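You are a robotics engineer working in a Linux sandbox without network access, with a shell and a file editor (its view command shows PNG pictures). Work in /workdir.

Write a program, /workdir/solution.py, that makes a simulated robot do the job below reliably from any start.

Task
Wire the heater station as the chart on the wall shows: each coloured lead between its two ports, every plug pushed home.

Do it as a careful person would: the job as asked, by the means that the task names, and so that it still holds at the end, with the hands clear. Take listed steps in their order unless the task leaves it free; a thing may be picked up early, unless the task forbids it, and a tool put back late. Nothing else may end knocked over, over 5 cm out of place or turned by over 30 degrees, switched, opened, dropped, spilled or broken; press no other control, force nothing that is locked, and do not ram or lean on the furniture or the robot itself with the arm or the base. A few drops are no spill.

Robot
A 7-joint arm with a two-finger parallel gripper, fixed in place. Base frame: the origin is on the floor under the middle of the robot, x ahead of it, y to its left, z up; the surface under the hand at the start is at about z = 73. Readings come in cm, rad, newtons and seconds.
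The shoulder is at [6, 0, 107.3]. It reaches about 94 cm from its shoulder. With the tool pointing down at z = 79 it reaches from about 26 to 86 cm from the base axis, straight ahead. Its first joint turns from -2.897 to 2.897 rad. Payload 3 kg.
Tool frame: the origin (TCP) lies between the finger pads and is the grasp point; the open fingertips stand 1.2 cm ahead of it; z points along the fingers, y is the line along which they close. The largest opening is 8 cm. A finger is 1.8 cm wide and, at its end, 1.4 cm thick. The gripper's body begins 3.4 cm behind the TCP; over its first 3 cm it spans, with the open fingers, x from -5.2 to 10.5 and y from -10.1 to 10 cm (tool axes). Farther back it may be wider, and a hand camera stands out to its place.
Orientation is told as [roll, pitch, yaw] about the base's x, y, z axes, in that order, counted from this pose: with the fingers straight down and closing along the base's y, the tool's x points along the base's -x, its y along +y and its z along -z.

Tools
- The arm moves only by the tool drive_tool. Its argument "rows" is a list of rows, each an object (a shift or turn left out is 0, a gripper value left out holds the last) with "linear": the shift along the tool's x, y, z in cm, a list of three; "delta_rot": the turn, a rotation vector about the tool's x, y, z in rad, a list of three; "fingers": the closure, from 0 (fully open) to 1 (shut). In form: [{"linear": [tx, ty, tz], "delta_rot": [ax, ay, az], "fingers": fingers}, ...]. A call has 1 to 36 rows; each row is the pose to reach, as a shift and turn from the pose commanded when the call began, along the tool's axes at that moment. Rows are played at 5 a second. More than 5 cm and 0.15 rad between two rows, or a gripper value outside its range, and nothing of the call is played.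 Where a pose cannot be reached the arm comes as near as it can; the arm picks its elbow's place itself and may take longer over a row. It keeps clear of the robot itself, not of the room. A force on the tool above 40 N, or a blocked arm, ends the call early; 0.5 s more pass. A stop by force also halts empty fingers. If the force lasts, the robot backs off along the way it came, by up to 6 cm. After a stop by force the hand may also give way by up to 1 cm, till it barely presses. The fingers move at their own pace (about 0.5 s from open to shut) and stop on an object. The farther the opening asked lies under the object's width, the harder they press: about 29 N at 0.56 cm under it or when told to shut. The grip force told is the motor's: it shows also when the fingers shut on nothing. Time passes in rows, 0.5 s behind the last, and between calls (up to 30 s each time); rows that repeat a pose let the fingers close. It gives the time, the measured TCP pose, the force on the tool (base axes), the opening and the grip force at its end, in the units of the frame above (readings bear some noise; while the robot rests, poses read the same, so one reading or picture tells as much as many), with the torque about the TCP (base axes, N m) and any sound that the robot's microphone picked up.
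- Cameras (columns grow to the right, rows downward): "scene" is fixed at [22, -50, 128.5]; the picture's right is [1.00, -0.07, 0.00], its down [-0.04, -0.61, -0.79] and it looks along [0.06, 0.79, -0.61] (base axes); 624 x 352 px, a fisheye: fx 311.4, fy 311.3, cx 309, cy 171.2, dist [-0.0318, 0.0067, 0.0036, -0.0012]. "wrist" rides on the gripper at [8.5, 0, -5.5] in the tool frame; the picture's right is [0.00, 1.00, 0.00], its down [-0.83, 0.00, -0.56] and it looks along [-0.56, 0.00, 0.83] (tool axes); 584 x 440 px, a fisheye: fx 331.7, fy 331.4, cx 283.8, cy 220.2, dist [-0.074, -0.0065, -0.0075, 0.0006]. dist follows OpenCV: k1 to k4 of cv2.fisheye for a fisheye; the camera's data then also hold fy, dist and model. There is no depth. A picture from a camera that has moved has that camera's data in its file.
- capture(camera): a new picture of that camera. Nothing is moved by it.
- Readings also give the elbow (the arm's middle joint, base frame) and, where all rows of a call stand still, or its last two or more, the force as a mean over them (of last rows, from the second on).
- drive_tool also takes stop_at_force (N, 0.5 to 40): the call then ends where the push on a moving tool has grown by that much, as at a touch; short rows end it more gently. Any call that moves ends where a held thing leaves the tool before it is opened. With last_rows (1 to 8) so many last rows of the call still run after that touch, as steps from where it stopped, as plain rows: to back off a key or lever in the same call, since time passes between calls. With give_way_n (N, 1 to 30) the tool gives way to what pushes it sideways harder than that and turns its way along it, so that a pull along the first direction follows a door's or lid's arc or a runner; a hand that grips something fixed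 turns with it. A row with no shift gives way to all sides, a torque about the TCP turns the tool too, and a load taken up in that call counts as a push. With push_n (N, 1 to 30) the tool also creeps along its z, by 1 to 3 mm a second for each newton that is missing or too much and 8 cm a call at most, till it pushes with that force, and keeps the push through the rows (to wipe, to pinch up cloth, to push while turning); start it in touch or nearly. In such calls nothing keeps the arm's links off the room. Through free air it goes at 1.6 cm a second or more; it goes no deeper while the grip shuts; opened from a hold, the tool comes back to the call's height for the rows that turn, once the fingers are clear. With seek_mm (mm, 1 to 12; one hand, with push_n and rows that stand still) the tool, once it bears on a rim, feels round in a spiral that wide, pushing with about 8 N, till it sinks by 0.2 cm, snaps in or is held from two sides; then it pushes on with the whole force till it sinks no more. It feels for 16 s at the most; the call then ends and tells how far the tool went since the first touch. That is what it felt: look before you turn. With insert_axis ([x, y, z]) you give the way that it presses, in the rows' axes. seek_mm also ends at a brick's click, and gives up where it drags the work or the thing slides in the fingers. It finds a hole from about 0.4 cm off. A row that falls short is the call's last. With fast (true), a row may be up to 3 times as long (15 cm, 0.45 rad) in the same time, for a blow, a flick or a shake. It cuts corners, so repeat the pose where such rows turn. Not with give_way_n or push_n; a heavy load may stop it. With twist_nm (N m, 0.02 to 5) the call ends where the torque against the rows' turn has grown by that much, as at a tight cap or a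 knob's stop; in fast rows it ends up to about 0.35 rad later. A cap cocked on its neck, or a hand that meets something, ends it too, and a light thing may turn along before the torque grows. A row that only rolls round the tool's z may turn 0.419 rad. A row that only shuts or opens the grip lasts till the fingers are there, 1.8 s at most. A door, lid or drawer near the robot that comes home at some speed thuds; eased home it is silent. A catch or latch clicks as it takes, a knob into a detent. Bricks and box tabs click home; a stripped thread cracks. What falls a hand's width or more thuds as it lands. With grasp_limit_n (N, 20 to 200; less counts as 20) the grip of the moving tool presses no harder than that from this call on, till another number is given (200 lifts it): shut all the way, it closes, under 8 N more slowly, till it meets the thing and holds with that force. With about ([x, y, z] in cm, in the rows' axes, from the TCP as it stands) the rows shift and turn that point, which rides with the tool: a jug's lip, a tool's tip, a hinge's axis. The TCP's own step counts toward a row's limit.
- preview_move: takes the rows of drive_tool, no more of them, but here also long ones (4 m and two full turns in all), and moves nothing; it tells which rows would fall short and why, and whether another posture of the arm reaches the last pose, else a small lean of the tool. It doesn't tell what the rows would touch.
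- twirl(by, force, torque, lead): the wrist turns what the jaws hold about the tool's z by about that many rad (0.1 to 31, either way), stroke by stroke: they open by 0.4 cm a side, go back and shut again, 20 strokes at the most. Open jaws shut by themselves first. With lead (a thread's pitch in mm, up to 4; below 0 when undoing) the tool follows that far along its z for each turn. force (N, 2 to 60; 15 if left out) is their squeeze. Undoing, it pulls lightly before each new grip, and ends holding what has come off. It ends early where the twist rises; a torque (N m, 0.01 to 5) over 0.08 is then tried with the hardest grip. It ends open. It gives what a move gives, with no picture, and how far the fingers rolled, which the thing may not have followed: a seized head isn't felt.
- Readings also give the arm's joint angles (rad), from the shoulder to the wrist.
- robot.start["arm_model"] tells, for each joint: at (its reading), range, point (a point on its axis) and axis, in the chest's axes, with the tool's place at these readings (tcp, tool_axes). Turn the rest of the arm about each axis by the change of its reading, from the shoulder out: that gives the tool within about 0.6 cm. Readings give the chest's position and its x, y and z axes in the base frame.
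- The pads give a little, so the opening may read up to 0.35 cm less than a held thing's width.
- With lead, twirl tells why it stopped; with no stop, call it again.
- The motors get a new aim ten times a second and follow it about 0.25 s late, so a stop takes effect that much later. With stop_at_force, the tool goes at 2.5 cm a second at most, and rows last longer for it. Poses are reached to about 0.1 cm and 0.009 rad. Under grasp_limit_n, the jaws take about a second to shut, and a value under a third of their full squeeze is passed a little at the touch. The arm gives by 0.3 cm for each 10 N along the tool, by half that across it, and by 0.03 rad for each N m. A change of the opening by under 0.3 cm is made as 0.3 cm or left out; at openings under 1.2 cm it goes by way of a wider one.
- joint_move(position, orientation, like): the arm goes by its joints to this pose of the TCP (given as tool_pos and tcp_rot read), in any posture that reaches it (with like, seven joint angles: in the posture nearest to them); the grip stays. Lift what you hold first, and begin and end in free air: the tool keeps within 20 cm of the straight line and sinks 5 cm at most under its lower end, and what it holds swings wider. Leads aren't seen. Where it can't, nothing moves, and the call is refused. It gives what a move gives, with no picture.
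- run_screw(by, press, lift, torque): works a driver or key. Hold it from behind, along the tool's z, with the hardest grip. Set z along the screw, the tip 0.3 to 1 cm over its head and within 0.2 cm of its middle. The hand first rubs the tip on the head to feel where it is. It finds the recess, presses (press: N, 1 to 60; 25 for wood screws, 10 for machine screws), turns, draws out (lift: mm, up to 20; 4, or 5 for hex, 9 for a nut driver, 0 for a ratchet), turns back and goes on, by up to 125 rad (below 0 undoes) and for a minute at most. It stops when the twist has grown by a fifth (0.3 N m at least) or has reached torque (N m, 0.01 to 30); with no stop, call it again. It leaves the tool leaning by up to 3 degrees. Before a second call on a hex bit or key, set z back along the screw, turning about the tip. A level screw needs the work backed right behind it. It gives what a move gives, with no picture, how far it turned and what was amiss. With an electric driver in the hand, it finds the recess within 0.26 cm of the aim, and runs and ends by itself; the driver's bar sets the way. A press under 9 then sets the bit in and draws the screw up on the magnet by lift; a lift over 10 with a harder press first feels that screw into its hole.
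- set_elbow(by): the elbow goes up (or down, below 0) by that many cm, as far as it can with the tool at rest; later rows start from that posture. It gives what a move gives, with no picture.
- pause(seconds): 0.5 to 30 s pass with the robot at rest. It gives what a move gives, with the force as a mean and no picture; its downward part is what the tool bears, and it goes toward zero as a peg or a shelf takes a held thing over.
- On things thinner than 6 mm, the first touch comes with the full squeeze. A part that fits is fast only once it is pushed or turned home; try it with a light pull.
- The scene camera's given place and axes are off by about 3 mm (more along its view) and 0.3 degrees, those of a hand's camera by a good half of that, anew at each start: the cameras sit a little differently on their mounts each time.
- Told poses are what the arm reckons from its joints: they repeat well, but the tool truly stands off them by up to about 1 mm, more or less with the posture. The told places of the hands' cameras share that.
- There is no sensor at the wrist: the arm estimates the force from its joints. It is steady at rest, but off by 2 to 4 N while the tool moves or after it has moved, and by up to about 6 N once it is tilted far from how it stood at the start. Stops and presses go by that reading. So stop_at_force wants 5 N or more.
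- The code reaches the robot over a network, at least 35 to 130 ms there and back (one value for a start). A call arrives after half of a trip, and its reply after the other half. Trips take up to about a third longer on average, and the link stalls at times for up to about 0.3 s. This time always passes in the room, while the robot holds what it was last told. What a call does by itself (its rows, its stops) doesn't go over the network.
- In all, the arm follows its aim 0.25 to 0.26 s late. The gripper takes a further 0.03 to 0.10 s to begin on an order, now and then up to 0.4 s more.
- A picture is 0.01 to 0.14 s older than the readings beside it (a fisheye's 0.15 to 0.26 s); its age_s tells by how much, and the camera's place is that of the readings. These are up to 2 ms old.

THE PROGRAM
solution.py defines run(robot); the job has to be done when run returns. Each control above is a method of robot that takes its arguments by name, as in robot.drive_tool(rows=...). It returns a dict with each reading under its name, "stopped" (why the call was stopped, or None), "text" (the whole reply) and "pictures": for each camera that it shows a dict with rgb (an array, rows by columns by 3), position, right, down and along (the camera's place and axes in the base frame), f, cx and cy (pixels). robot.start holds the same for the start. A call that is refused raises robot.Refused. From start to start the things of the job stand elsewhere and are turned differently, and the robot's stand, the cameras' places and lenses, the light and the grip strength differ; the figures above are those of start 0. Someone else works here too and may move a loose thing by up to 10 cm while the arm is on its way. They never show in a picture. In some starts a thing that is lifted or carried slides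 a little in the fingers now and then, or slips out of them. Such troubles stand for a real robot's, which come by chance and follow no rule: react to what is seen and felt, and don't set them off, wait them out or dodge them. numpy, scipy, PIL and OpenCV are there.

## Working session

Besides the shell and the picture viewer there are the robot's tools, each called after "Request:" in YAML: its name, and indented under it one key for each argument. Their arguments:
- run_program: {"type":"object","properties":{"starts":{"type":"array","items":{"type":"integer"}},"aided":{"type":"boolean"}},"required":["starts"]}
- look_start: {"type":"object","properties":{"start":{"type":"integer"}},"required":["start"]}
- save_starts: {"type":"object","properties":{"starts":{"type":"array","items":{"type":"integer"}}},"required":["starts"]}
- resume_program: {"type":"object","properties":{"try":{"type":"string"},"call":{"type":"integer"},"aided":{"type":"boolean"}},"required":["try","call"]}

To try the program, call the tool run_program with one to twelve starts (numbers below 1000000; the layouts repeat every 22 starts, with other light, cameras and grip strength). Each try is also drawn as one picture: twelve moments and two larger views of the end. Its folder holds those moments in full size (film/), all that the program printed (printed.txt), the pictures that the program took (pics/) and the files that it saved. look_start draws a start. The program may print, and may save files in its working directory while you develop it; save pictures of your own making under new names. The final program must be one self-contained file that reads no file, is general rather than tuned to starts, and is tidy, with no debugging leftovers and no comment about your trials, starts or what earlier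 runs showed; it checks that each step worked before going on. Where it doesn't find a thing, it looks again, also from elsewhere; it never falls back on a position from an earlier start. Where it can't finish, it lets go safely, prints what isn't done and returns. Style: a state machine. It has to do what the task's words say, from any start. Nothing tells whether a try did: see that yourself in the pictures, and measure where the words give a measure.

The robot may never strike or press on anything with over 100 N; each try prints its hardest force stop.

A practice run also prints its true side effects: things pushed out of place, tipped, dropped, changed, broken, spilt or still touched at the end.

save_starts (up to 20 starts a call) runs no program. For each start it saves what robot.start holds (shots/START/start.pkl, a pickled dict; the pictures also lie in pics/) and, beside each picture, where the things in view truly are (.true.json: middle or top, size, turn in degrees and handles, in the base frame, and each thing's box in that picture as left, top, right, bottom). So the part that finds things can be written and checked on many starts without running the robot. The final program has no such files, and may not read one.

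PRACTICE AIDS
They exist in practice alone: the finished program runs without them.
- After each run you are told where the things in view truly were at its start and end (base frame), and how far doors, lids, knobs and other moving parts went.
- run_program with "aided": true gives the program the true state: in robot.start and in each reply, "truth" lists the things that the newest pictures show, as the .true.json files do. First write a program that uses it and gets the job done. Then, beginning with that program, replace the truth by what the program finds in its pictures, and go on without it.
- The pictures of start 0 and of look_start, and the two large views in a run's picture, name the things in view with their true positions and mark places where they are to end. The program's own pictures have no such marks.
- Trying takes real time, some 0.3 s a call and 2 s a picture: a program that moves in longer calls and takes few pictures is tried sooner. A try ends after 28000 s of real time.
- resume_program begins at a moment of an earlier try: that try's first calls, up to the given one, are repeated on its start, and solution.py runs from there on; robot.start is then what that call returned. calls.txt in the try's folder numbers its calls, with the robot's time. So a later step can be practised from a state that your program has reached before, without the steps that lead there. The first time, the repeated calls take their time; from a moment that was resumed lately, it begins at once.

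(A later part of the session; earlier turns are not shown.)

```bash
cd /workdir/dev && cat build.sh && cat ed.py && wc -l p1_vision.py p2_job.py dbg.py && cat p1_vision.py | sed -n 1,420p
```

```text
#!/bin/bash
cd /workdir/dev
cat p1_vision.py p2_job.py > sol.py
if [ "$1" = final ]; then cp sol.py ../solution.py; else cat sol.py dbg.py > ../solution.py; fi
python -c "import sol" && python -m pyflakes sol.py 2>/dev/null; wc -l sol.py
def cut(s,a,b,new):
    i=s.index(a); j=s.index(b,i) if b else len(s)
    return s[:i]+new+s[j:]
def rep(s,a,b):
    assert s.count(a)==1,(s.count(a),a)
    return s.replace(a,b)
class F:
    def __init__(s,f): s.f=f; s.s=open(f).read()
    def __enter__(s): return s
    def __exit__(s,t,*a):
        if t is None: open(s.f,'w').write(s.s)
    def cut(s,a,b,new): s.s=cut(s.s,a,b,new)
    def rep(s,a,b): s.s=rep(s.s,a,b)
  690 p1_vision.py
  887 p2_job.py
   79 dbg.py
 1656 total
"""Wire the heater station as the chart on the wall shows.

The hand camera finds the row of ports and reads the chart. Leads that lie in
front of the units are laid aside. Each lead is then lifted by one plug, laid
out so that its other plug lands on a free spot, and both plugs are pushed
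home; the supply lead comes last. Lengths are in cm, angles in rad, forces in N.
"""
from collections import Counter
from contextlib import suppress
from dataclasses import dataclass, field, replace
from enum import Enum, auto
from itertools import product, takewhile

import cv2
import numpy as np
from scipy import ndimage, optimize
from scipy.spatial.transform import Rotation

TABLE = 73.0
UP = np.array([0.0, 0.0, 1.0])

# Plugs: a strain relief, a coloured barrel and a pin, in that order.
BARREL = 3.0
RELIEF = 1.0
RELIEF_RADIUS = 0.42
RADIUS = {"red": 0.8, "blue": 0.8, "yellow": 0.65, "green": 0.65, "white": 0.7}
PIN = {"red": 3.0, "blue": 3.0, "yellow": 1.4, "green": 1.4, "white": 1.0}
COLOURS = tuple(RADIUS)
SUPPLY_COLOUR = "white"
# Share of red, green and blue above or below grey, with the bench taken as grey.
CHROMA = {"red": (0.239, -0.109, -0.129), "yellow": (0.146, 0.067, -0.211),
          "blue": (-0.145, -0.047, 0.194), "green": (-0.110, 0.173, -0.062)}
PORT_RADIUS = 1.25
PORT_COUNT = 2 * len(COLOURS)

# The hand camera's nominal place and axes (right, down, along) in the tool frame.
CAMERA_PLACE = np.array([8.5, 0.0, -5.45])
CAMERA_AXES = np.array([[0.0, 1.0, 0.0], [-0.8272, 0.0, -0.562], [-0.562, 0.0, 0.8272]])
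FULL_OPENING = 8.0

# The arm and the hand.
DOWNWARD = np.diag([-1.0, 1.0, -1.0])
SHOULDER = np.array([6.0, 0.0, 107.3])
SWIVEL_MIDDLE, SWIVEL_RANGE = np.radians([45.0, 158.0])
WRIST_BACK, WRIST_ASIDE = 20.7, 8.8
EASY_STRETCH, MAX_STRETCH = 69.5, 71.2
EASY_POSTURE = np.array([0.0, 0.2, 0.0, 2.0, 0.0, 1.0, 0.0])
MAX_ROWS = 36
FINGER = 1.4
# Outer points of the hand in the tool frame: fingers, body, its box, camera and wrist.
HAND = np.array([(-0.9, y, 1.2) for y in (-2.9, 0, 2.9)]
                + [(x, y, -3.4) for x in (-2.4, 2.4) for y in np.linspace(-10.1, 10.1, 9)]
                + [(-5.2, y, -4.7) for y in (-4, 0, 4)]
                + [(10.5, y, z) for y in (-4.5, 0, 4.5) for z in (-3.4, -8)] + [(6, 0, -21)])

# How leads are held. The fingers lean forward, with the camera looking along the plug.
TILT, MAX_TILT = np.radians([20.0, 25.5])
MAX_ROLL = 0.17
SURVEY_TILT = np.radians(-8.0)
PITCH_RANGE = np.radians([11.0, 32.0])
GRIP_OPENING = 2.8
NARROW_PLAY = 0.9
GRIP_SETBACK = 0.7
PLUG_GRIP_HEIGHT = 1.58
CORD_GRIP_HEIGHT = 1.51
EMPTY_WIDTH = 0.1
HOVER = 12.0
CLEAR_HEIGHT = 14.0

# How leads hang, and the room that they are given on the bench.
CORD_RADIUS = 0.2
SPARE_LENGTH = 24.0
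HANG_OFFSET = 9.0
MAX_LIFT = 59.0
LOOP_DEPTH = 16.0
FRONT_DEPTH = 24.0
WORK_DEPTH = 43.0
BENCH_MARGIN = 26.0

GUARD = 10.0
RIM_FORCE = 8.0
SEAT_FORCE = 14.0
PUSH_FORCE = 30.0
SIDE_FORCE = 18.0
HOME_GAP = 0.3

LOOK_OFFSETS = (0.0, 4.0, -4.0, 7.0)
MAX_SURVEYS = 90
MAX_IDLE_SURVEYS = 8
MAX_TROUBLES = 40


def direction(heading, pitch=0.0):
    """Unit vector(s) with this heading about z and this rise."""
    heading = np.asarray(heading, float)
    return np.stack([np.cos(heading) * np.cos(pitch), np.sin(heading) * np.cos(pitch),
                     np.sin(pitch) + 0 * heading], -1)


def wrap(angle):
    return (angle + np.pi) % (2 * np.pi) - np.pi


def ramp(value, low, high):
    return np.clip((value - low) / (high - low), 0, 1)


def distance(a, b):
    """Distance on the bench's plane."""
    return np.linalg.norm((np.asarray(a) - np.asarray(b))[..., :2], axis=-1)


def disc(diameter):
    size = int(diameter) | 1
    return cv2.getStructuringElement(cv2.MORPH_ELLIPSE, (size, size))


def sample(image, uv):
    """Bilinear values of a one-channel image at (column, row) places."""
    return ndimage.map_coordinates(image, [uv[..., 1], uv[..., 0]], order=1, mode="nearest")


def peaks(score, spacing, floor):
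    """(row, column) of the local maxima above a floor, the highest first."""
    top = (score >= ndimage.maximum_filter(score, int(spacing) | 1)) & (score > floor)
    labels, count = ndimage.label(top)
    spots = np.round(ndimage.center_of_mass(top, labels, range(1, count + 1))).astype(int)
    return sorted(map(tuple, spots), key=lambda spot: -score[spot])


# ---------------------------------------------------------------- pictures

class View:
    """One picture of the hand's fisheye camera, with its geometry."""

    def __init__(self, picture, shift, balance, opening):
        self.rgb = np.asarray(picture["rgb"], np.float32) / np.float32(balance)
        self.axes = np.array([picture["right"], picture["down"], picture["along"]], float)
        self.tool_axes = self.axes.T @ CAMERA_AXES
        self.tool_place = np.array(picture["position"], float) - self.tool_axes @ CAMERA_PLACE
        self.place = self.tool_place + self.tool_axes @ (CAMERA_PLACE + shift)
        self.focal = np.array([picture["f"], picture["fy"]])
        self.centre = np.array([picture["cx"], picture["cy"]])
        self.lens = np.r_[np.asarray(picture["dist"], float)[::-1], 1.0]
        self.opening = opening

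    def project(self, points):
        q = (points - self.place) @ self.axes.T
        radius = np.hypot(q[..., 0], q[..., 1]) + 1e-9
        angle = np.minimum(np.arctan2(radius, q[..., 2]), 1.3)
        scale = angle * np.polyval(self.lens, angle * angle) / radius
        return q[..., :2] * scale[..., None] * self.focal + self.centre

    def warp(self, points):
        """The colours seen at a grid of points, and where the view of them is free."""
        uv = self.project(points).astype(np.float32)
        colours = cv2.remap(self.rgb, uv[..., 0], uv[..., 1], cv2.INTER_LINEAR)
        height, width = self.rgb.shape[:2]
        inside = ((uv >= 1) & (uv <= [width - 2, height - 2])).all(-1)
        inside &= np.linalg.norm(uv - self.centre, axis=-1) < 0.93 * self.focal[0]
        ray = (points - self.place) @ self.tool_axes
        reach = (CAMERA_PLACE[0] - 0.9) / np.maximum(-ray[..., 0], 1e-6)
        across, ahead = np.abs(ray[..., 1] * reach), CAMERA_PLACE[2] + ray[..., 2] * reach
        half = self.opening / 2
        finger = (ahead < 1.4) & (across > 0.8 * half - 0.4) & (across < half + 3.4)
        return colours, inside & ~finger & (ahead > -2.6)

    def contrast(self, colour=None):
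        """An image in which things of this colour are bright; with none, the brightness."""
        if colour in CHROMA:
            image = self.rgb @ np.float32(CHROMA[colour] / np.linalg.norm(CHROMA[colour]))
        else:
            image = self.rgb.mean(-1)
            if colour:
                image = image - np.ptp(cv2.GaussianBlur(self.rgb, (0, 0), 1.0), axis=-1)
        return cv2.GaussianBlur(image, (0, 0), 0.8)

    def tint(self, colour):
        """Like contrast, but alike in light and shade."""
        if colour in CHROMA:
            return self.contrast(colour) / (self.contrast() + 10)
        return np.log(self.contrast() + 10)


def hues(rgb):
    """How surely each pixel shows each of the saturated lead colours, 0 to 1."""
    chroma = (rgb - rgb.mean(-1, keepdims=True)) / (rgb.sum(-1, keepdims=True) + 25)
    size = np.linalg.norm(chroma, axis=-1) + 1e-6
    shares = {}
    for colour, typical in CHROMA.items():
        norm = np.linalg.norm(typical)
        along = chroma @ np.float32(typical / norm)
        shares[colour] = np.float32(ramp(along / norm, 0.22, 0.55) * ramp(along / size, 0.84, 0.93))
    return shares


def camera_shift(view):
    """How far the camera sits from its told place, judged by the open fingers' pads."""
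    pad = view.opening / 2 + 0.945
    dark, light = [], []
    for side in (1, -1):
        for z in np.linspace(-0.1, 0.8, 10):
            dark.append([0.9, side * (pad - 0.05), z])
            light.append([0.9, side * (pad + 0.05), z])
        for x in np.linspace(-0.6, 0.5, 10):
            dark.append([x, side * (pad - 0.035), -0.375])
            light.append([x, side * (pad + 0.035), -0.445])
    probes, image = np.array([light, dark]), view.contrast()

    def step(shifts):
        points = (probes - shifts[..., None, None, :]) @ view.tool_axes.T + view.tool_place
        values = sample(image, view.project(points))
        edges = (values[..., 0, :] - values[..., 1, :]).reshape(shifts.shape[:-1] + (4, -1))
        return np.sqrt(np.maximum(edges.mean(-1), 1e-3)).sum(-1)

    ticks = np.linspace(-0.8, 0.8, 21)
    grid = np.stack(np.meshgrid(ticks, ticks, ticks), -1).reshape(-1, 3)
    best = grid[np.argmax(step(grid))]
    simplex = best + 0.05 * np.vstack([np.zeros(3), np.eye(3)])
    return optimize.minimize(lambda s: -step(s), best, method="Nelder-Mead",
                             options={"initial_simplex": simplex, "xatol": 1e-3}).x


def disc_score(image, inner, outer):
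    """By how much a disc outshines its surround in nearly all directions (radii in pixels)."""
    level = cv2.GaussianBlur(np.log(image + 8), (0, 0), 0.3 * (outer - inner))
    steps = []
    for x, y, _ in direction(np.linspace(0, 2 * np.pi, 16, endpoint=False)):
        near, far = (np.roll(level, (round(r * y), round(r * x)), (0, 1)) for r in (inner, outer))
        steps.append(near - far)
    return np.sort(steps, axis=0)[3]


# ---------------------------------------------------------------- outlines

def outline(view, cloud):
    """Corners and outward normals of a convex body's outline in a picture."""
    uv = view.project(cloud)
    corners = uv[cv2.convexHull(uv.astype(np.float32), returnPoints=False)[:, 0]]
    sides = np.roll(corners, -1, 0) - corners
    normals = sides[:, ::-1] * [1, -1] / (np.linalg.norm(sides, axis=1, keepdims=True) + 1e-12)
    return corners, normals


def along_outline(view, cloud, count):
    """Evenly spaced points of an outline, and the normals there."""
    corners, normals = outline(view, cloud)
    loop = np.vstack([corners, corners[:1]])
    arc = np.r_[0, np.cumsum(np.linalg.norm(np.diff(loop, axis=0), axis=1))]
    stops = (np.arange(count) + 0.5) * arc[-1] / count
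    points = np.stack([np.interp(stops, arc, loop[:, k]) for k in (0, 1)], -1)
    return points, normals[np.searchsorted(arc, stops) - 1]


def find_edges(view, image, cloud, sign, count, window):
    """The strongest step of the right sign near each outline point, and its weight."""
    points, normals = along_outline(view, cloud, count)
    offsets = np.arange(-window, window + 0.01, 0.125)
    places = points[:, None] + offsets[:, None] * normals[:, None]
    step = sign * (sample(image, places - normals[:, None]) - sample(image, places + normals[:, None]))
    best = np.argmax(step * np.exp(-0.5 * (offsets / window) ** 2), axis=1)
    for _ in range(8):
        near = np.clip(best[:, None] + [-1, 0, 1], 0, len(offsets) - 1)
        best = near[np.arange(count), np.argmax(np.take_along_axis(step, near, 1), axis=1)]
    strength = step[np.arange(count), best]
    weight = ramp(strength / max(np.percentile(strength, 80), 6.0), 0.12, 0.45)
    return places[np.arange(count), best], weight * (np.abs(offsets[best]) < window - 0.1)


def outline_strength(view, image, bodies):
    """How well the bodies' outlines lie on steps in the image."""
    total = 0.0
    for cloud, sign, count in bodies:
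        points, normals = along_outline(view, cloud, count)
        step = sign * (sample(image, points - 1.5 * normals) - sample(image, points + 1.5 * normals))
        total += (np.sign(step) * np.sqrt(np.abs(step))).sum()
    return total


def fit_outlines(views, colour, model, guess, spread, windows=(5, 3, 2, 2)):
    """Fit model(x), a list of (points, sign, samples), to the edges in the views.

    Returns x and the share of the first body's outline that lies on an edge.
    """
    images = [view.contrast(colour) for view in views]
    guess = x = np.asarray(guess, float)

    def misfit(x, edges):
        bodies, parts = model(x), []
        for view, index, points, _ in edges:
            corners, normals = outline(view, bodies[index][0])
            parts.append(((points[:, None] - corners) * normals).sum(-1).max(1))
        return parts

    def residuals(step, edges):
        parts = [gap * weight / np.sqrt(1 + (gap / 0.7) ** 2)
                 for gap, (*_, weight) in zip(misfit(x + step * 0.01, edges), edges)]
        return np.concatenate(parts + [(x + step * 0.01 - guess) / spread])

    for window in windows:
        edges = [(view, index) + find_edges(view, image, *body, window)
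                 for view, image in zip(views, images) for index, body in enumerate(model(x))]
        x = x + 0.01 * optimize.least_squares(residuals, np.ones(len(x)), args=(edges,),
                                              diff_step=1e-3, max_nfev=15).x
    shares = [np.mean((np.abs(gap) < 1.0) & (weight > 0.3))
              for gap, (_, index, _, weight) in zip(misfit(x, edges), edges) if index == 0]
    return x, min(shares)


def rings(centre, axis, profile):
    """Points on circles round an axis; profile lists (place along it, radius)."""
    side = np.cross(UP, axis)
    side /= np.linalg.norm(side)
    turn = direction(np.linspace(0, 2 * np.pi, 40, endpoint=False))
    ring = turn[:, :1] * side + turn[:, 1:2] * np.cross(axis, side)
    return np.concatenate([centre + place * axis + radius * ring for place, radius in profile])


def plug_bodies(colour, centre, axis):
    """The bright barrel and the dark strain relief of a plug, for fit_outlines."""
    half, radius = BARREL / 2, RADIUS[colour]
    barrel = [(-half, radius - 0.1), (0.1 - half, radius), (half - 0.1, radius), (half, radius - 0.1)]
    relief = [(-half, RELIEF_RADIUS), (-half - RELIEF, 0.28)]
    return [(rings(centre, axis, barrel), 1, 64), (rings(centre, axis, relief), -1, 24)]


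# ---------------------------------------------------------------- the station

@dataclass
class Face:
    """The upright plane of the units' fronts; its heading points into the units."""
    point: np.ndarray
    heading: float

    @property
    def normal(self):
        return direction(self.heading)

    @property
    def left(self):
        return direction(self.heading + np.pi / 2)

    def at(self, side, depth, height):
        """The point so far to the left of the face's middle, in front of it and above the bench."""
        side, depth, height = (np.asarray(v, float)[..., None] for v in (side, depth, height))
        return self.point + side * self.left - depth * self.normal + height * UP

    def side(self, points):
        return (points - self.point) @ self.left

    def depth(self, points):
        return (self.point - points) @ self.normal


def face_through(points):
    """The face that runs through these points, with its middle between the outer ones."""
    slope, offset = np.polyfit(points[:, 1], points[:, 0], 1)
    middle = (points[:, 1].min() + points[:, 1].max()) / 2
    return Face(np.array([offset + slope * middle, middle, TABLE]), -np.arctan(slope))


def mosaic(views, points):
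    """Colours at a grid of points, each from the nearest view, with the bench at level 100."""
    image = np.full(points.shape, 100, np.float32)
    nearest = np.full(points.shape[:2], np.inf)
    for view in views:
        colours, free = view.warp(points)
        if not free.any():
            continue
        reach = np.where(free, distance(points, view.place), np.inf)
        closer = reach < nearest
        image[closer] = colours[closer] * (100 / np.median(colours[free][::7]))
        nearest[closer] = reach[closer]
    return image, np.isfinite(nearest)


def find_foot_line(views):
    """The face and half its length, from the line where the bench meets the dark units."""
    x, y = np.meshgrid(np.arange(55, 96, 0.2), np.arange(-65, 55, 0.5), indexing="ij")
    points = np.stack([x, y, np.full_like(x, TABLE)], -1)
    image, _ = mosaic(views, points)
    level = np.log(ndimage.median_filter(image.min(-1), (9, 3)) + 5)
    drop = np.roll(level, 4, 0) - np.roll(ndimage.percentile_filter(level, 70, (21, 1)), -13, 0)
    drop[:4] = drop[-24:] = 0
    slope = np.roll(level, 2, 0) - np.roll(level, -2, 0)
    rows = np.argmax(np.minimum(drop, slope), axis=0)
    columns = np.flatnonzero(np.minimum(drop, slope).max(0) > 0.4)
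    feet = points[rows[columns], columns]
    if len(feet) < 40:
        return None
    best = np.zeros(len(feet), bool)
    for lean in np.linspace(-0.3, 0.3, 61):
        offset = feet[:, 0] - lean * feet[:, 1]
        agree = np.abs(offset[:, None] - offset) < 0.5
        best = max(best, agree[np.argmax(agree.sum(1))], key=np.sum)
    feet = feet[best]
    runs = np.split(feet, np.flatnonzero(np.diff(feet[:, 1]) > 1.6) + 1)
    runs = [run for run in runs if len(run) >= 8]
    if sum(map(len, runs)) < 40:
        return None
    feet = np.concatenate(runs)
    return face_through(feet), np.ptp(feet[:, 1]) / 2


def port_sightings(view, face):
    """Where the port discs in a view lie on the face."""
    cell = 0.06
    height, side = np.meshgrid(np.arange(0.5, 9, cell), np.arange(-14, 14, cell), indexing="ij")
    points = face.at(side + face.side(view.place), 0, height)
    image, free = view.warp(points)
    score = disc_score(image.min(-1), 1.0 / cell, 1.5 / cell)
    score *= cv2.erode(free.astype(np.uint8), disc(2.6 / cell), borderValue=0)
    found = []
    for spot in peaks(score, 3 / cell, 0.1):
        def place(x, start=points[spot]):
            return start + x[0] * face.left + x[1] * UP
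        x, share = fit_outlines([view], None, lambda x: [(rings(place(x), face.normal, [(0, x[2])]), 1, 64)],
                                [0, 0, PORT_RADIUS], [0.5, 0.5, 0.05], (4, 2))
        if share > 0.6:
            found.append(place(x))
```

```bash
cd /workdir/dev && sed -n 420,690p p1_vision.py
```

```text
            found.append(place(x))
    return found


def locate_ports(views, face):
    """The face and the ports on it from left to right, each crossed from several views."""
    groups = []
    for view in views:
        for point in port_sightings(view, face):
            group = next((g for g in groups if np.linalg.norm(g[0][1] - point) < 1.8), None)
            if group is None:
                groups.append(group := [])
            group.append((view.place, point))
    crossings = []
    for group in groups:
        rays = [(point - eye) / np.linalg.norm(point - eye) for eye, point in group]
        flats = [np.eye(3) - np.outer(ray, ray) for ray in rays]
        if np.linalg.eigvalsh(sum(flats))[0] > 0.05:
            crossings.append(np.linalg.solve(sum(flats), sum(f @ g[0] for f, g in zip(flats, group))))
    if len(crossings) < 4:
        return face, []
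    face = face_through(np.array(crossings))
    ports = []
    for group in groups:
        hits = np.array([eye + (point - eye) * face.depth(eye) / ((point - eye) @ face.normal)
                         for eye, point in group])
        weights = [1 / (9 + face.side(eye - point + face.point) ** 2) for eye, point in group]
        ports.append(np.average(hits, axis=0, weights=weights))
    height = np.median([port[2] for port in ports])
    ports = sorted((p for p in ports if abs(p[2] - height) < 0.6), key=lambda p: -face.side(p))
    return face_through(np.array(ports)), ports


def read_chart(view, face):
    """The lead colour at each of the chart's port dots from left to right, or None."""
    cell, span = 0.1, 40.0
    height, side = np.meshgrid(np.arange(-25, 12, cell), np.arange(36, -36, -cell), indexing="ij")
    points = view.place + span * face.normal + side[..., None] * face.left + height[..., None] * UP
    image, free = view.warp(points)
    smooth = cv2.GaussianBlur(image, (0, 0), 1.5)
    shares = hues(smooth)
    score = np.max([disc_score(image.max(-1), 0.25 * r / cell, r / cell) for r in (0.9, 1.1, 1.3)], axis=0)
    dots = np.array(peaks(score * free, 1.8 / cell, 0.35)).reshape(-1, 2)
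    readings = []
    for row, _ in dots:
        line = dots[np.abs(dots[:, 0] - row) < 0.5 / cell][:PORT_COUNT]
        names = []
        for spot in map(tuple, line[np.argsort(line[:, 1])]):
            colour = max(shares, key=lambda c: shares[c][spot])
            names.append(colour if shares[colour][spot] > 0.5 else "white")
        if all(names.count(colour) == 2 for colour in COLOURS):
            readings.append(tuple(names))
    return Counter(readings).most_common(1)[0][0] if readings else None


# ---------------------------------------------------------------- the leads

@dataclass
class Plug:
    """A plug by the middle of its barrel and the way its pin points."""
    colour: str
    centre: np.ndarray
    heading: float
    pitch: float = 0.0
    score: float = 0.0

    @property
    def axis(self):
        return direction(self.heading, self.pitch)

    @property
    def pin(self):
        """Points along the pin."""
        return self.centre + (BARREL / 2 + np.linspace(0, PIN[self.colour], 8))[:, None] * self.axis

    @property
    def body(self):
        """Points that cover the whole plug as seen from above."""
        places = [(s, t * RADIUS[self.colour]) for s in np.linspace(-BARREL / 2, BARREL / 2, 7) for t in (-1, 0, 1)]
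        places += [(s, t) for s in np.arange(-BARREL / 2 - RELIEF, BARREL / 2 + PIN[self.colour] + 0.1, 0.5)
                   for t in (-0.3, 0.3)]
        return self.centre + np.array(places) @ direction([self.heading, self.heading + np.pi / 2])


def typical_level(level, valid, size):
    """The median brightness round each cell; invalid cells count as black and white by turns."""
    turns = np.indices(level.shape).sum(0) % 2 * 255
    return cv2.medianBlur(np.uint8(np.where(valid, np.clip(level, 0, 255), turns)), int(size) | 1)


class Plan:
    """A map from above of a part of the bench, with one layer for each lead colour."""

    def __init__(self, views, low, high, cell, face, height=0.6):
        self.low, self.cell = np.asarray(low[:2], float), cell
        x, y = np.meshgrid(np.arange(low[0], high[0], cell), np.arange(low[1], high[1], cell), indexing="ij")
        self.points = np.stack([x, y, np.full_like(x, TABLE + height)], -1)
        image, seen = mosaic(views, self.points)
        image = cv2.GaussianBlur(image, (0, 0), 0.7)
        self.seen = seen & (face.depth(self.points) > 0.2)
        self.layers = hues(image)
        coloured = cv2.dilate(np.max(list(self.layers.values()), axis=0), disc(0.25 / cell))
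        level = image.mean(-1)
        ground = cv2.morphologyEx(np.where(coloured > 0.3, 255, level), cv2.MORPH_OPEN, disc(3.4 / cell))
        ground = np.maximum(np.minimum(ground, level), typical_level(level, self.seen & (coloured < 0.3), 5 / cell))
        self.layers["white"] = np.float32(ramp(level / (ground + 1), 1.22, 1.5) * (1 - coloured))
        for layer in self.layers.values():
            layer *= self.seen
        self.clutter = np.max(list(self.layers.values()), axis=0)
        around = cv2.morphologyEx(level, cv2.MORPH_CLOSE, disc(1.5 / cell))
        self.dark = np.float32(ramp(1 - level / (np.minimum(around, 100) + 1), 0.15, 0.45) * (1 - self.clutter))

    def at(self, layer, points):
        return sample(layer, ((points[..., :2] - self.low) / self.cell)[..., ::-1])

    def plug_score(self, colour, centres, headings):
        """How much each place and heading looks like a plug of this colour."""
        radius, layer = RADIUS[colour], self.layers[colour]
        ahead, side = direction(headings)[:, None], direction(headings + np.pi / 2)[:, None]

        def mean(image, lengths, widths):
            s, t = (v.reshape(-1, 1) for v in np.meshgrid(lengths, widths))
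            return self.at(image, centres[:, None, None] + s * ahead + t * side).mean(-1)

        return (mean(layer, np.linspace(-1.25, 1.25, 6), [0.25 - radius, 0, radius - 0.25])
                - 0.7 * mean(layer, np.linspace(-1.3, 1.3, 4), [-radius - 0.3, radius + 0.3])
                - 0.3 * mean(layer, [2.2], [-0.55, 0.55]) - 0.2 * mean(layer, [-2.2], [0])
                + 0.3 * mean(self.dark, [-2.3, -2.0], [0]) + 0.3 * mean(layer, [-3.3, -2.9], [0]))

    def plugs(self, colour):
        """The plugs of this colour that lie on the bench, the clearest first."""
        kernel = disc(1.1 / self.cell).astype(np.float32)
        fill = cv2.GaussianBlur(cv2.filter2D(self.layers[colour], -1, kernel / kernel.sum()), (0, 0), 0.3 / self.cell)
        found = []
        for spot in peaks(fill, 1.2 / self.cell, 0.6)[:12]:
            centre, heading = self.points[spot], 0.0
            for reach, turn, steps in ((1.2, np.pi, 37), (0.25, 0.15, 11)):
                ticks = np.linspace(-reach, reach, 11)
                centres = centre + np.stack(np.meshgrid(ticks, ticks, [0]), -1).reshape(-1, 3)
                headings = heading + np.linspace(-turn, turn, steps)
                scores = self.plug_score(colour, centres, headings)
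                i, k = np.unravel_index(np.argmax(scores), scores.shape)
                centre, heading = centres[i], headings[k]
            if scores[i, k] > 0.9:
                found.append(Plug(colour, np.r_[centre[:2], TABLE + RADIUS[colour]], wrap(heading), 0.0, scores[i, k]))
        distinct = []
        for plug in sorted(found, key=lambda p: -p.score):
            if all(distance(plug.centre, other.centre) > 1.15 for other in distinct) and not any(
                    distance(plug.centre, other.centre) < 3 and abs((plug.centre - other.centre)
                    @ direction(other.heading + np.pi / 2)) < 1 for other in distinct):
                distinct.append(plug)
        return distinct[:2]

    def mask(self, colour, length):
        """Where this colour shows in patches of at least this length."""
        mask = self.layers[colour] > 0.45
        labels, _ = ndimage.label(mask, np.ones((3, 3)))
        for index, box in enumerate(ndimage.find_objects(labels), 1):
            if max(part.stop - part.start for part in box) * self.cell < length:
                mask[box] &= labels[box] != index
        return mask

    def erase(self, colour, points):
        """Clear a layer round these points."""
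        for row, column in np.round((points[:, :2] - self.low) / self.cell).astype(int):
            cv2.circle(self.layers[colour], (int(column), int(row)), round(0.7 / self.cell), 0, -1)

    def spots(self, colour):
        """Points that cover the lead of this colour."""
        stride = round(0.2 / self.cell)
        return self.points[::stride, ::stride][self.mask(colour, 1.5)[::stride, ::stride]]

    def crossings(self, upper, lower):
        """In how many places the upper lead shows in a gap of the lower one."""
        top, under = self.layers[upper] > 0.6, self.layers[lower] > 0.45
        bridged = np.zeros_like(top)
        for reach, way in product((0.6, 0.9), direction(np.linspace(0, np.pi, 12, endpoint=False))):
            step = np.round(reach / self.cell * way[:2]).astype(int)
            bridged |= np.roll(under, step, (0, 1)) & np.roll(under, -step, (0, 1))
        return ndimage.label(cv2.dilate(np.uint8(top & bridged), disc(1.5 / self.cell)))[1]

    def cord(self, colour):
        """Points along the cord of this colour where it runs alone, and its headings there."""
        points = self.points[self.mask(colour, 4.0)]
        _, first = np.unique(np.floor(points[:, :2] / 0.6), axis=0, return_index=True)
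        centres, headings = [], []
        for point in points[first]:
            near = points[distance(points, point) < 0.9]
            if len(near) * self.cell ** 2 < 0.3:
                continue
            sizes, axes = np.linalg.eigh(np.cov(near[:, :2].T))
            if sizes[0] < 0.2 ** 2 and sizes[1] > 0.4 ** 2:
                centres.append(near.mean(0))
                headings.append(np.arctan2(axes[1, 1], axes[0, 1]))
        return np.reshape(centres, (-1, 3)), np.array(headings)

    def clearance(self, colours):
        """A layer that gives the distance to the nearest lead of these colours."""
        leads = np.any([self.mask(colour, 1.5) for colour in colours], axis=0)
        return np.float32(ndimage.distance_transform_edt(~leads) * self.cell)


def fit_lying_plug(views, plug):
    """A plug's pose from close views, and how much of its outline they confirm.

    With one view the plug is taken to lie flat; with more, its cord may prop it up.
    """
    def model(x):
        return plug_bodies(plug.colour, x[:3], direction(x[3], x[4]))

    guess, spread = np.r_[plug.centre, plug.heading, 0.0], [0.5, 0.5, 0.01, 0.3, 0.005]
    if len(views) > 1:
        ray, images = views[0].place - plug.centre, [view.contrast(plug.colour) for view in views]
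        guesses = [np.r_[plug.centre + rise * ray / ray[2] + shift * plug.axis, plug.heading, pitch]
                   for rise, shift, pitch in product((0, 0.2, 0.4, 0.6, 0.9), (-0.3, 0, 0.3), np.arange(-0.45, 0.2, 0.15))]
        guess = max(guesses, key=lambda x: sum(outline_strength(*seen, model(x)) for seen in zip(views, images)))
        spread = [0.5, 0.5, 0.15, 0.3, 0.1]
    x, share = fit_outlines(views, plug.colour, model, guess, spread, (8, 5, 3, 2))
    return Plug(plug.colour, x[:3], x[3], x[4]), share


def barrel_axis(pitch):
    """The axis, in the tool frame, of a held plug that lies level at this tilt of the tool."""
    return np.array([-np.cos(pitch), 0.0, np.sin(pitch)])


def rim_steps(view, image, centres, pitch, radius, degrees, inside=0.035, outside=0.035):
    """Steps in the image across an arc round the axis of a held plug; 90 degrees is its top."""
    across, up, _ = direction(np.radians(degrees)).T
    ring = across[:, None] * [0, 1, 0] - up[:, None] * barrel_axis(pitch + np.pi / 2)
    inner, outer = (sample(image, view.project(view.tool_place + (centres[..., None, :] + r * ring) @ view.tool_axes.T))
                    for r in (radius - inside, radius + outside))
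    return inner - outer


def fit_held_plug(view, colour, expected, pitch):
    """Barrel middle and pitch of the held plug in the tool frame, and the share of its relief that shows.

    The strain relief and the sides of the rear face give the place, the top of the front rim the pitch.
    """
    radius, axis, down = RADIUS[colour], barrel_axis(pitch), barrel_axis(pitch + np.pi / 2)
    image, tint, sides = view.contrast(colour), view.tint(colour), np.linspace(-35, 25, 8)
    rear = expected - BARREL / 2 * axis
    for reach in (1.4, 0.1):
        shifts = np.stack(np.meshgrid(np.linspace(-reach, reach, 29), np.linspace(-reach, reach, 101)), -1).reshape(-1, 2)
        rears = rear + shifts @ [axis, down]
        relief = -rim_steps(view, image, rears, pitch, RELIEF_RADIUS, np.linspace(-15, 195, 30))
        edges = np.hstack([relief, rim_steps(view, image, rears + 0.1 * axis, pitch, radius, np.r_[sides, 180 - sides])])
        best = np.argmax((np.sign(edges) * np.sqrt(np.abs(edges))).sum(1) * (1 - 0.08 * (shifts ** 2).sum(1)))
        rear = rears[best]

    def front_rim(trial):
        front = rear + (BARREL - 0.05) * barrel_axis(trial)
        steps = rim_steps(view, tint, front, trial, radius, np.linspace(45, 135, 15), 0.09, 0.05)
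        return np.median(steps) * np.exp(-0.5 * ((trial - pitch) / 0.25) ** 2)

    pitch = max(pitch + np.linspace(-0.5, 0.25, 76), key=front_rim)
    return rear + BARREL / 2 * barrel_axis(pitch), pitch, np.mean(relief[best] > max(np.median(relief[best]) / 4, 2))


def fit_seated_plug(view, colour, port, face):
    """The gap between a plugged barrel and the face, and the confirmed share of its outline."""
    def model(x):
        centre = port - (BARREL / 2 + x[0]) * face.normal + x[1] * face.left + x[2] * UP
        return plug_bodies(colour, centre, face.normal)

    image = view.contrast(colour)
    guess = max(([gap, 0, 0] for gap in np.arange(-0.2, PIN[colour], 0.1)),
                key=lambda x: outline_strength(view, image, model(x)))
    x, share = fit_outlines([view], colour, model, guess, [0.5, 0.1, 0.02], (3, 2, 2))
    return x[0], share
```

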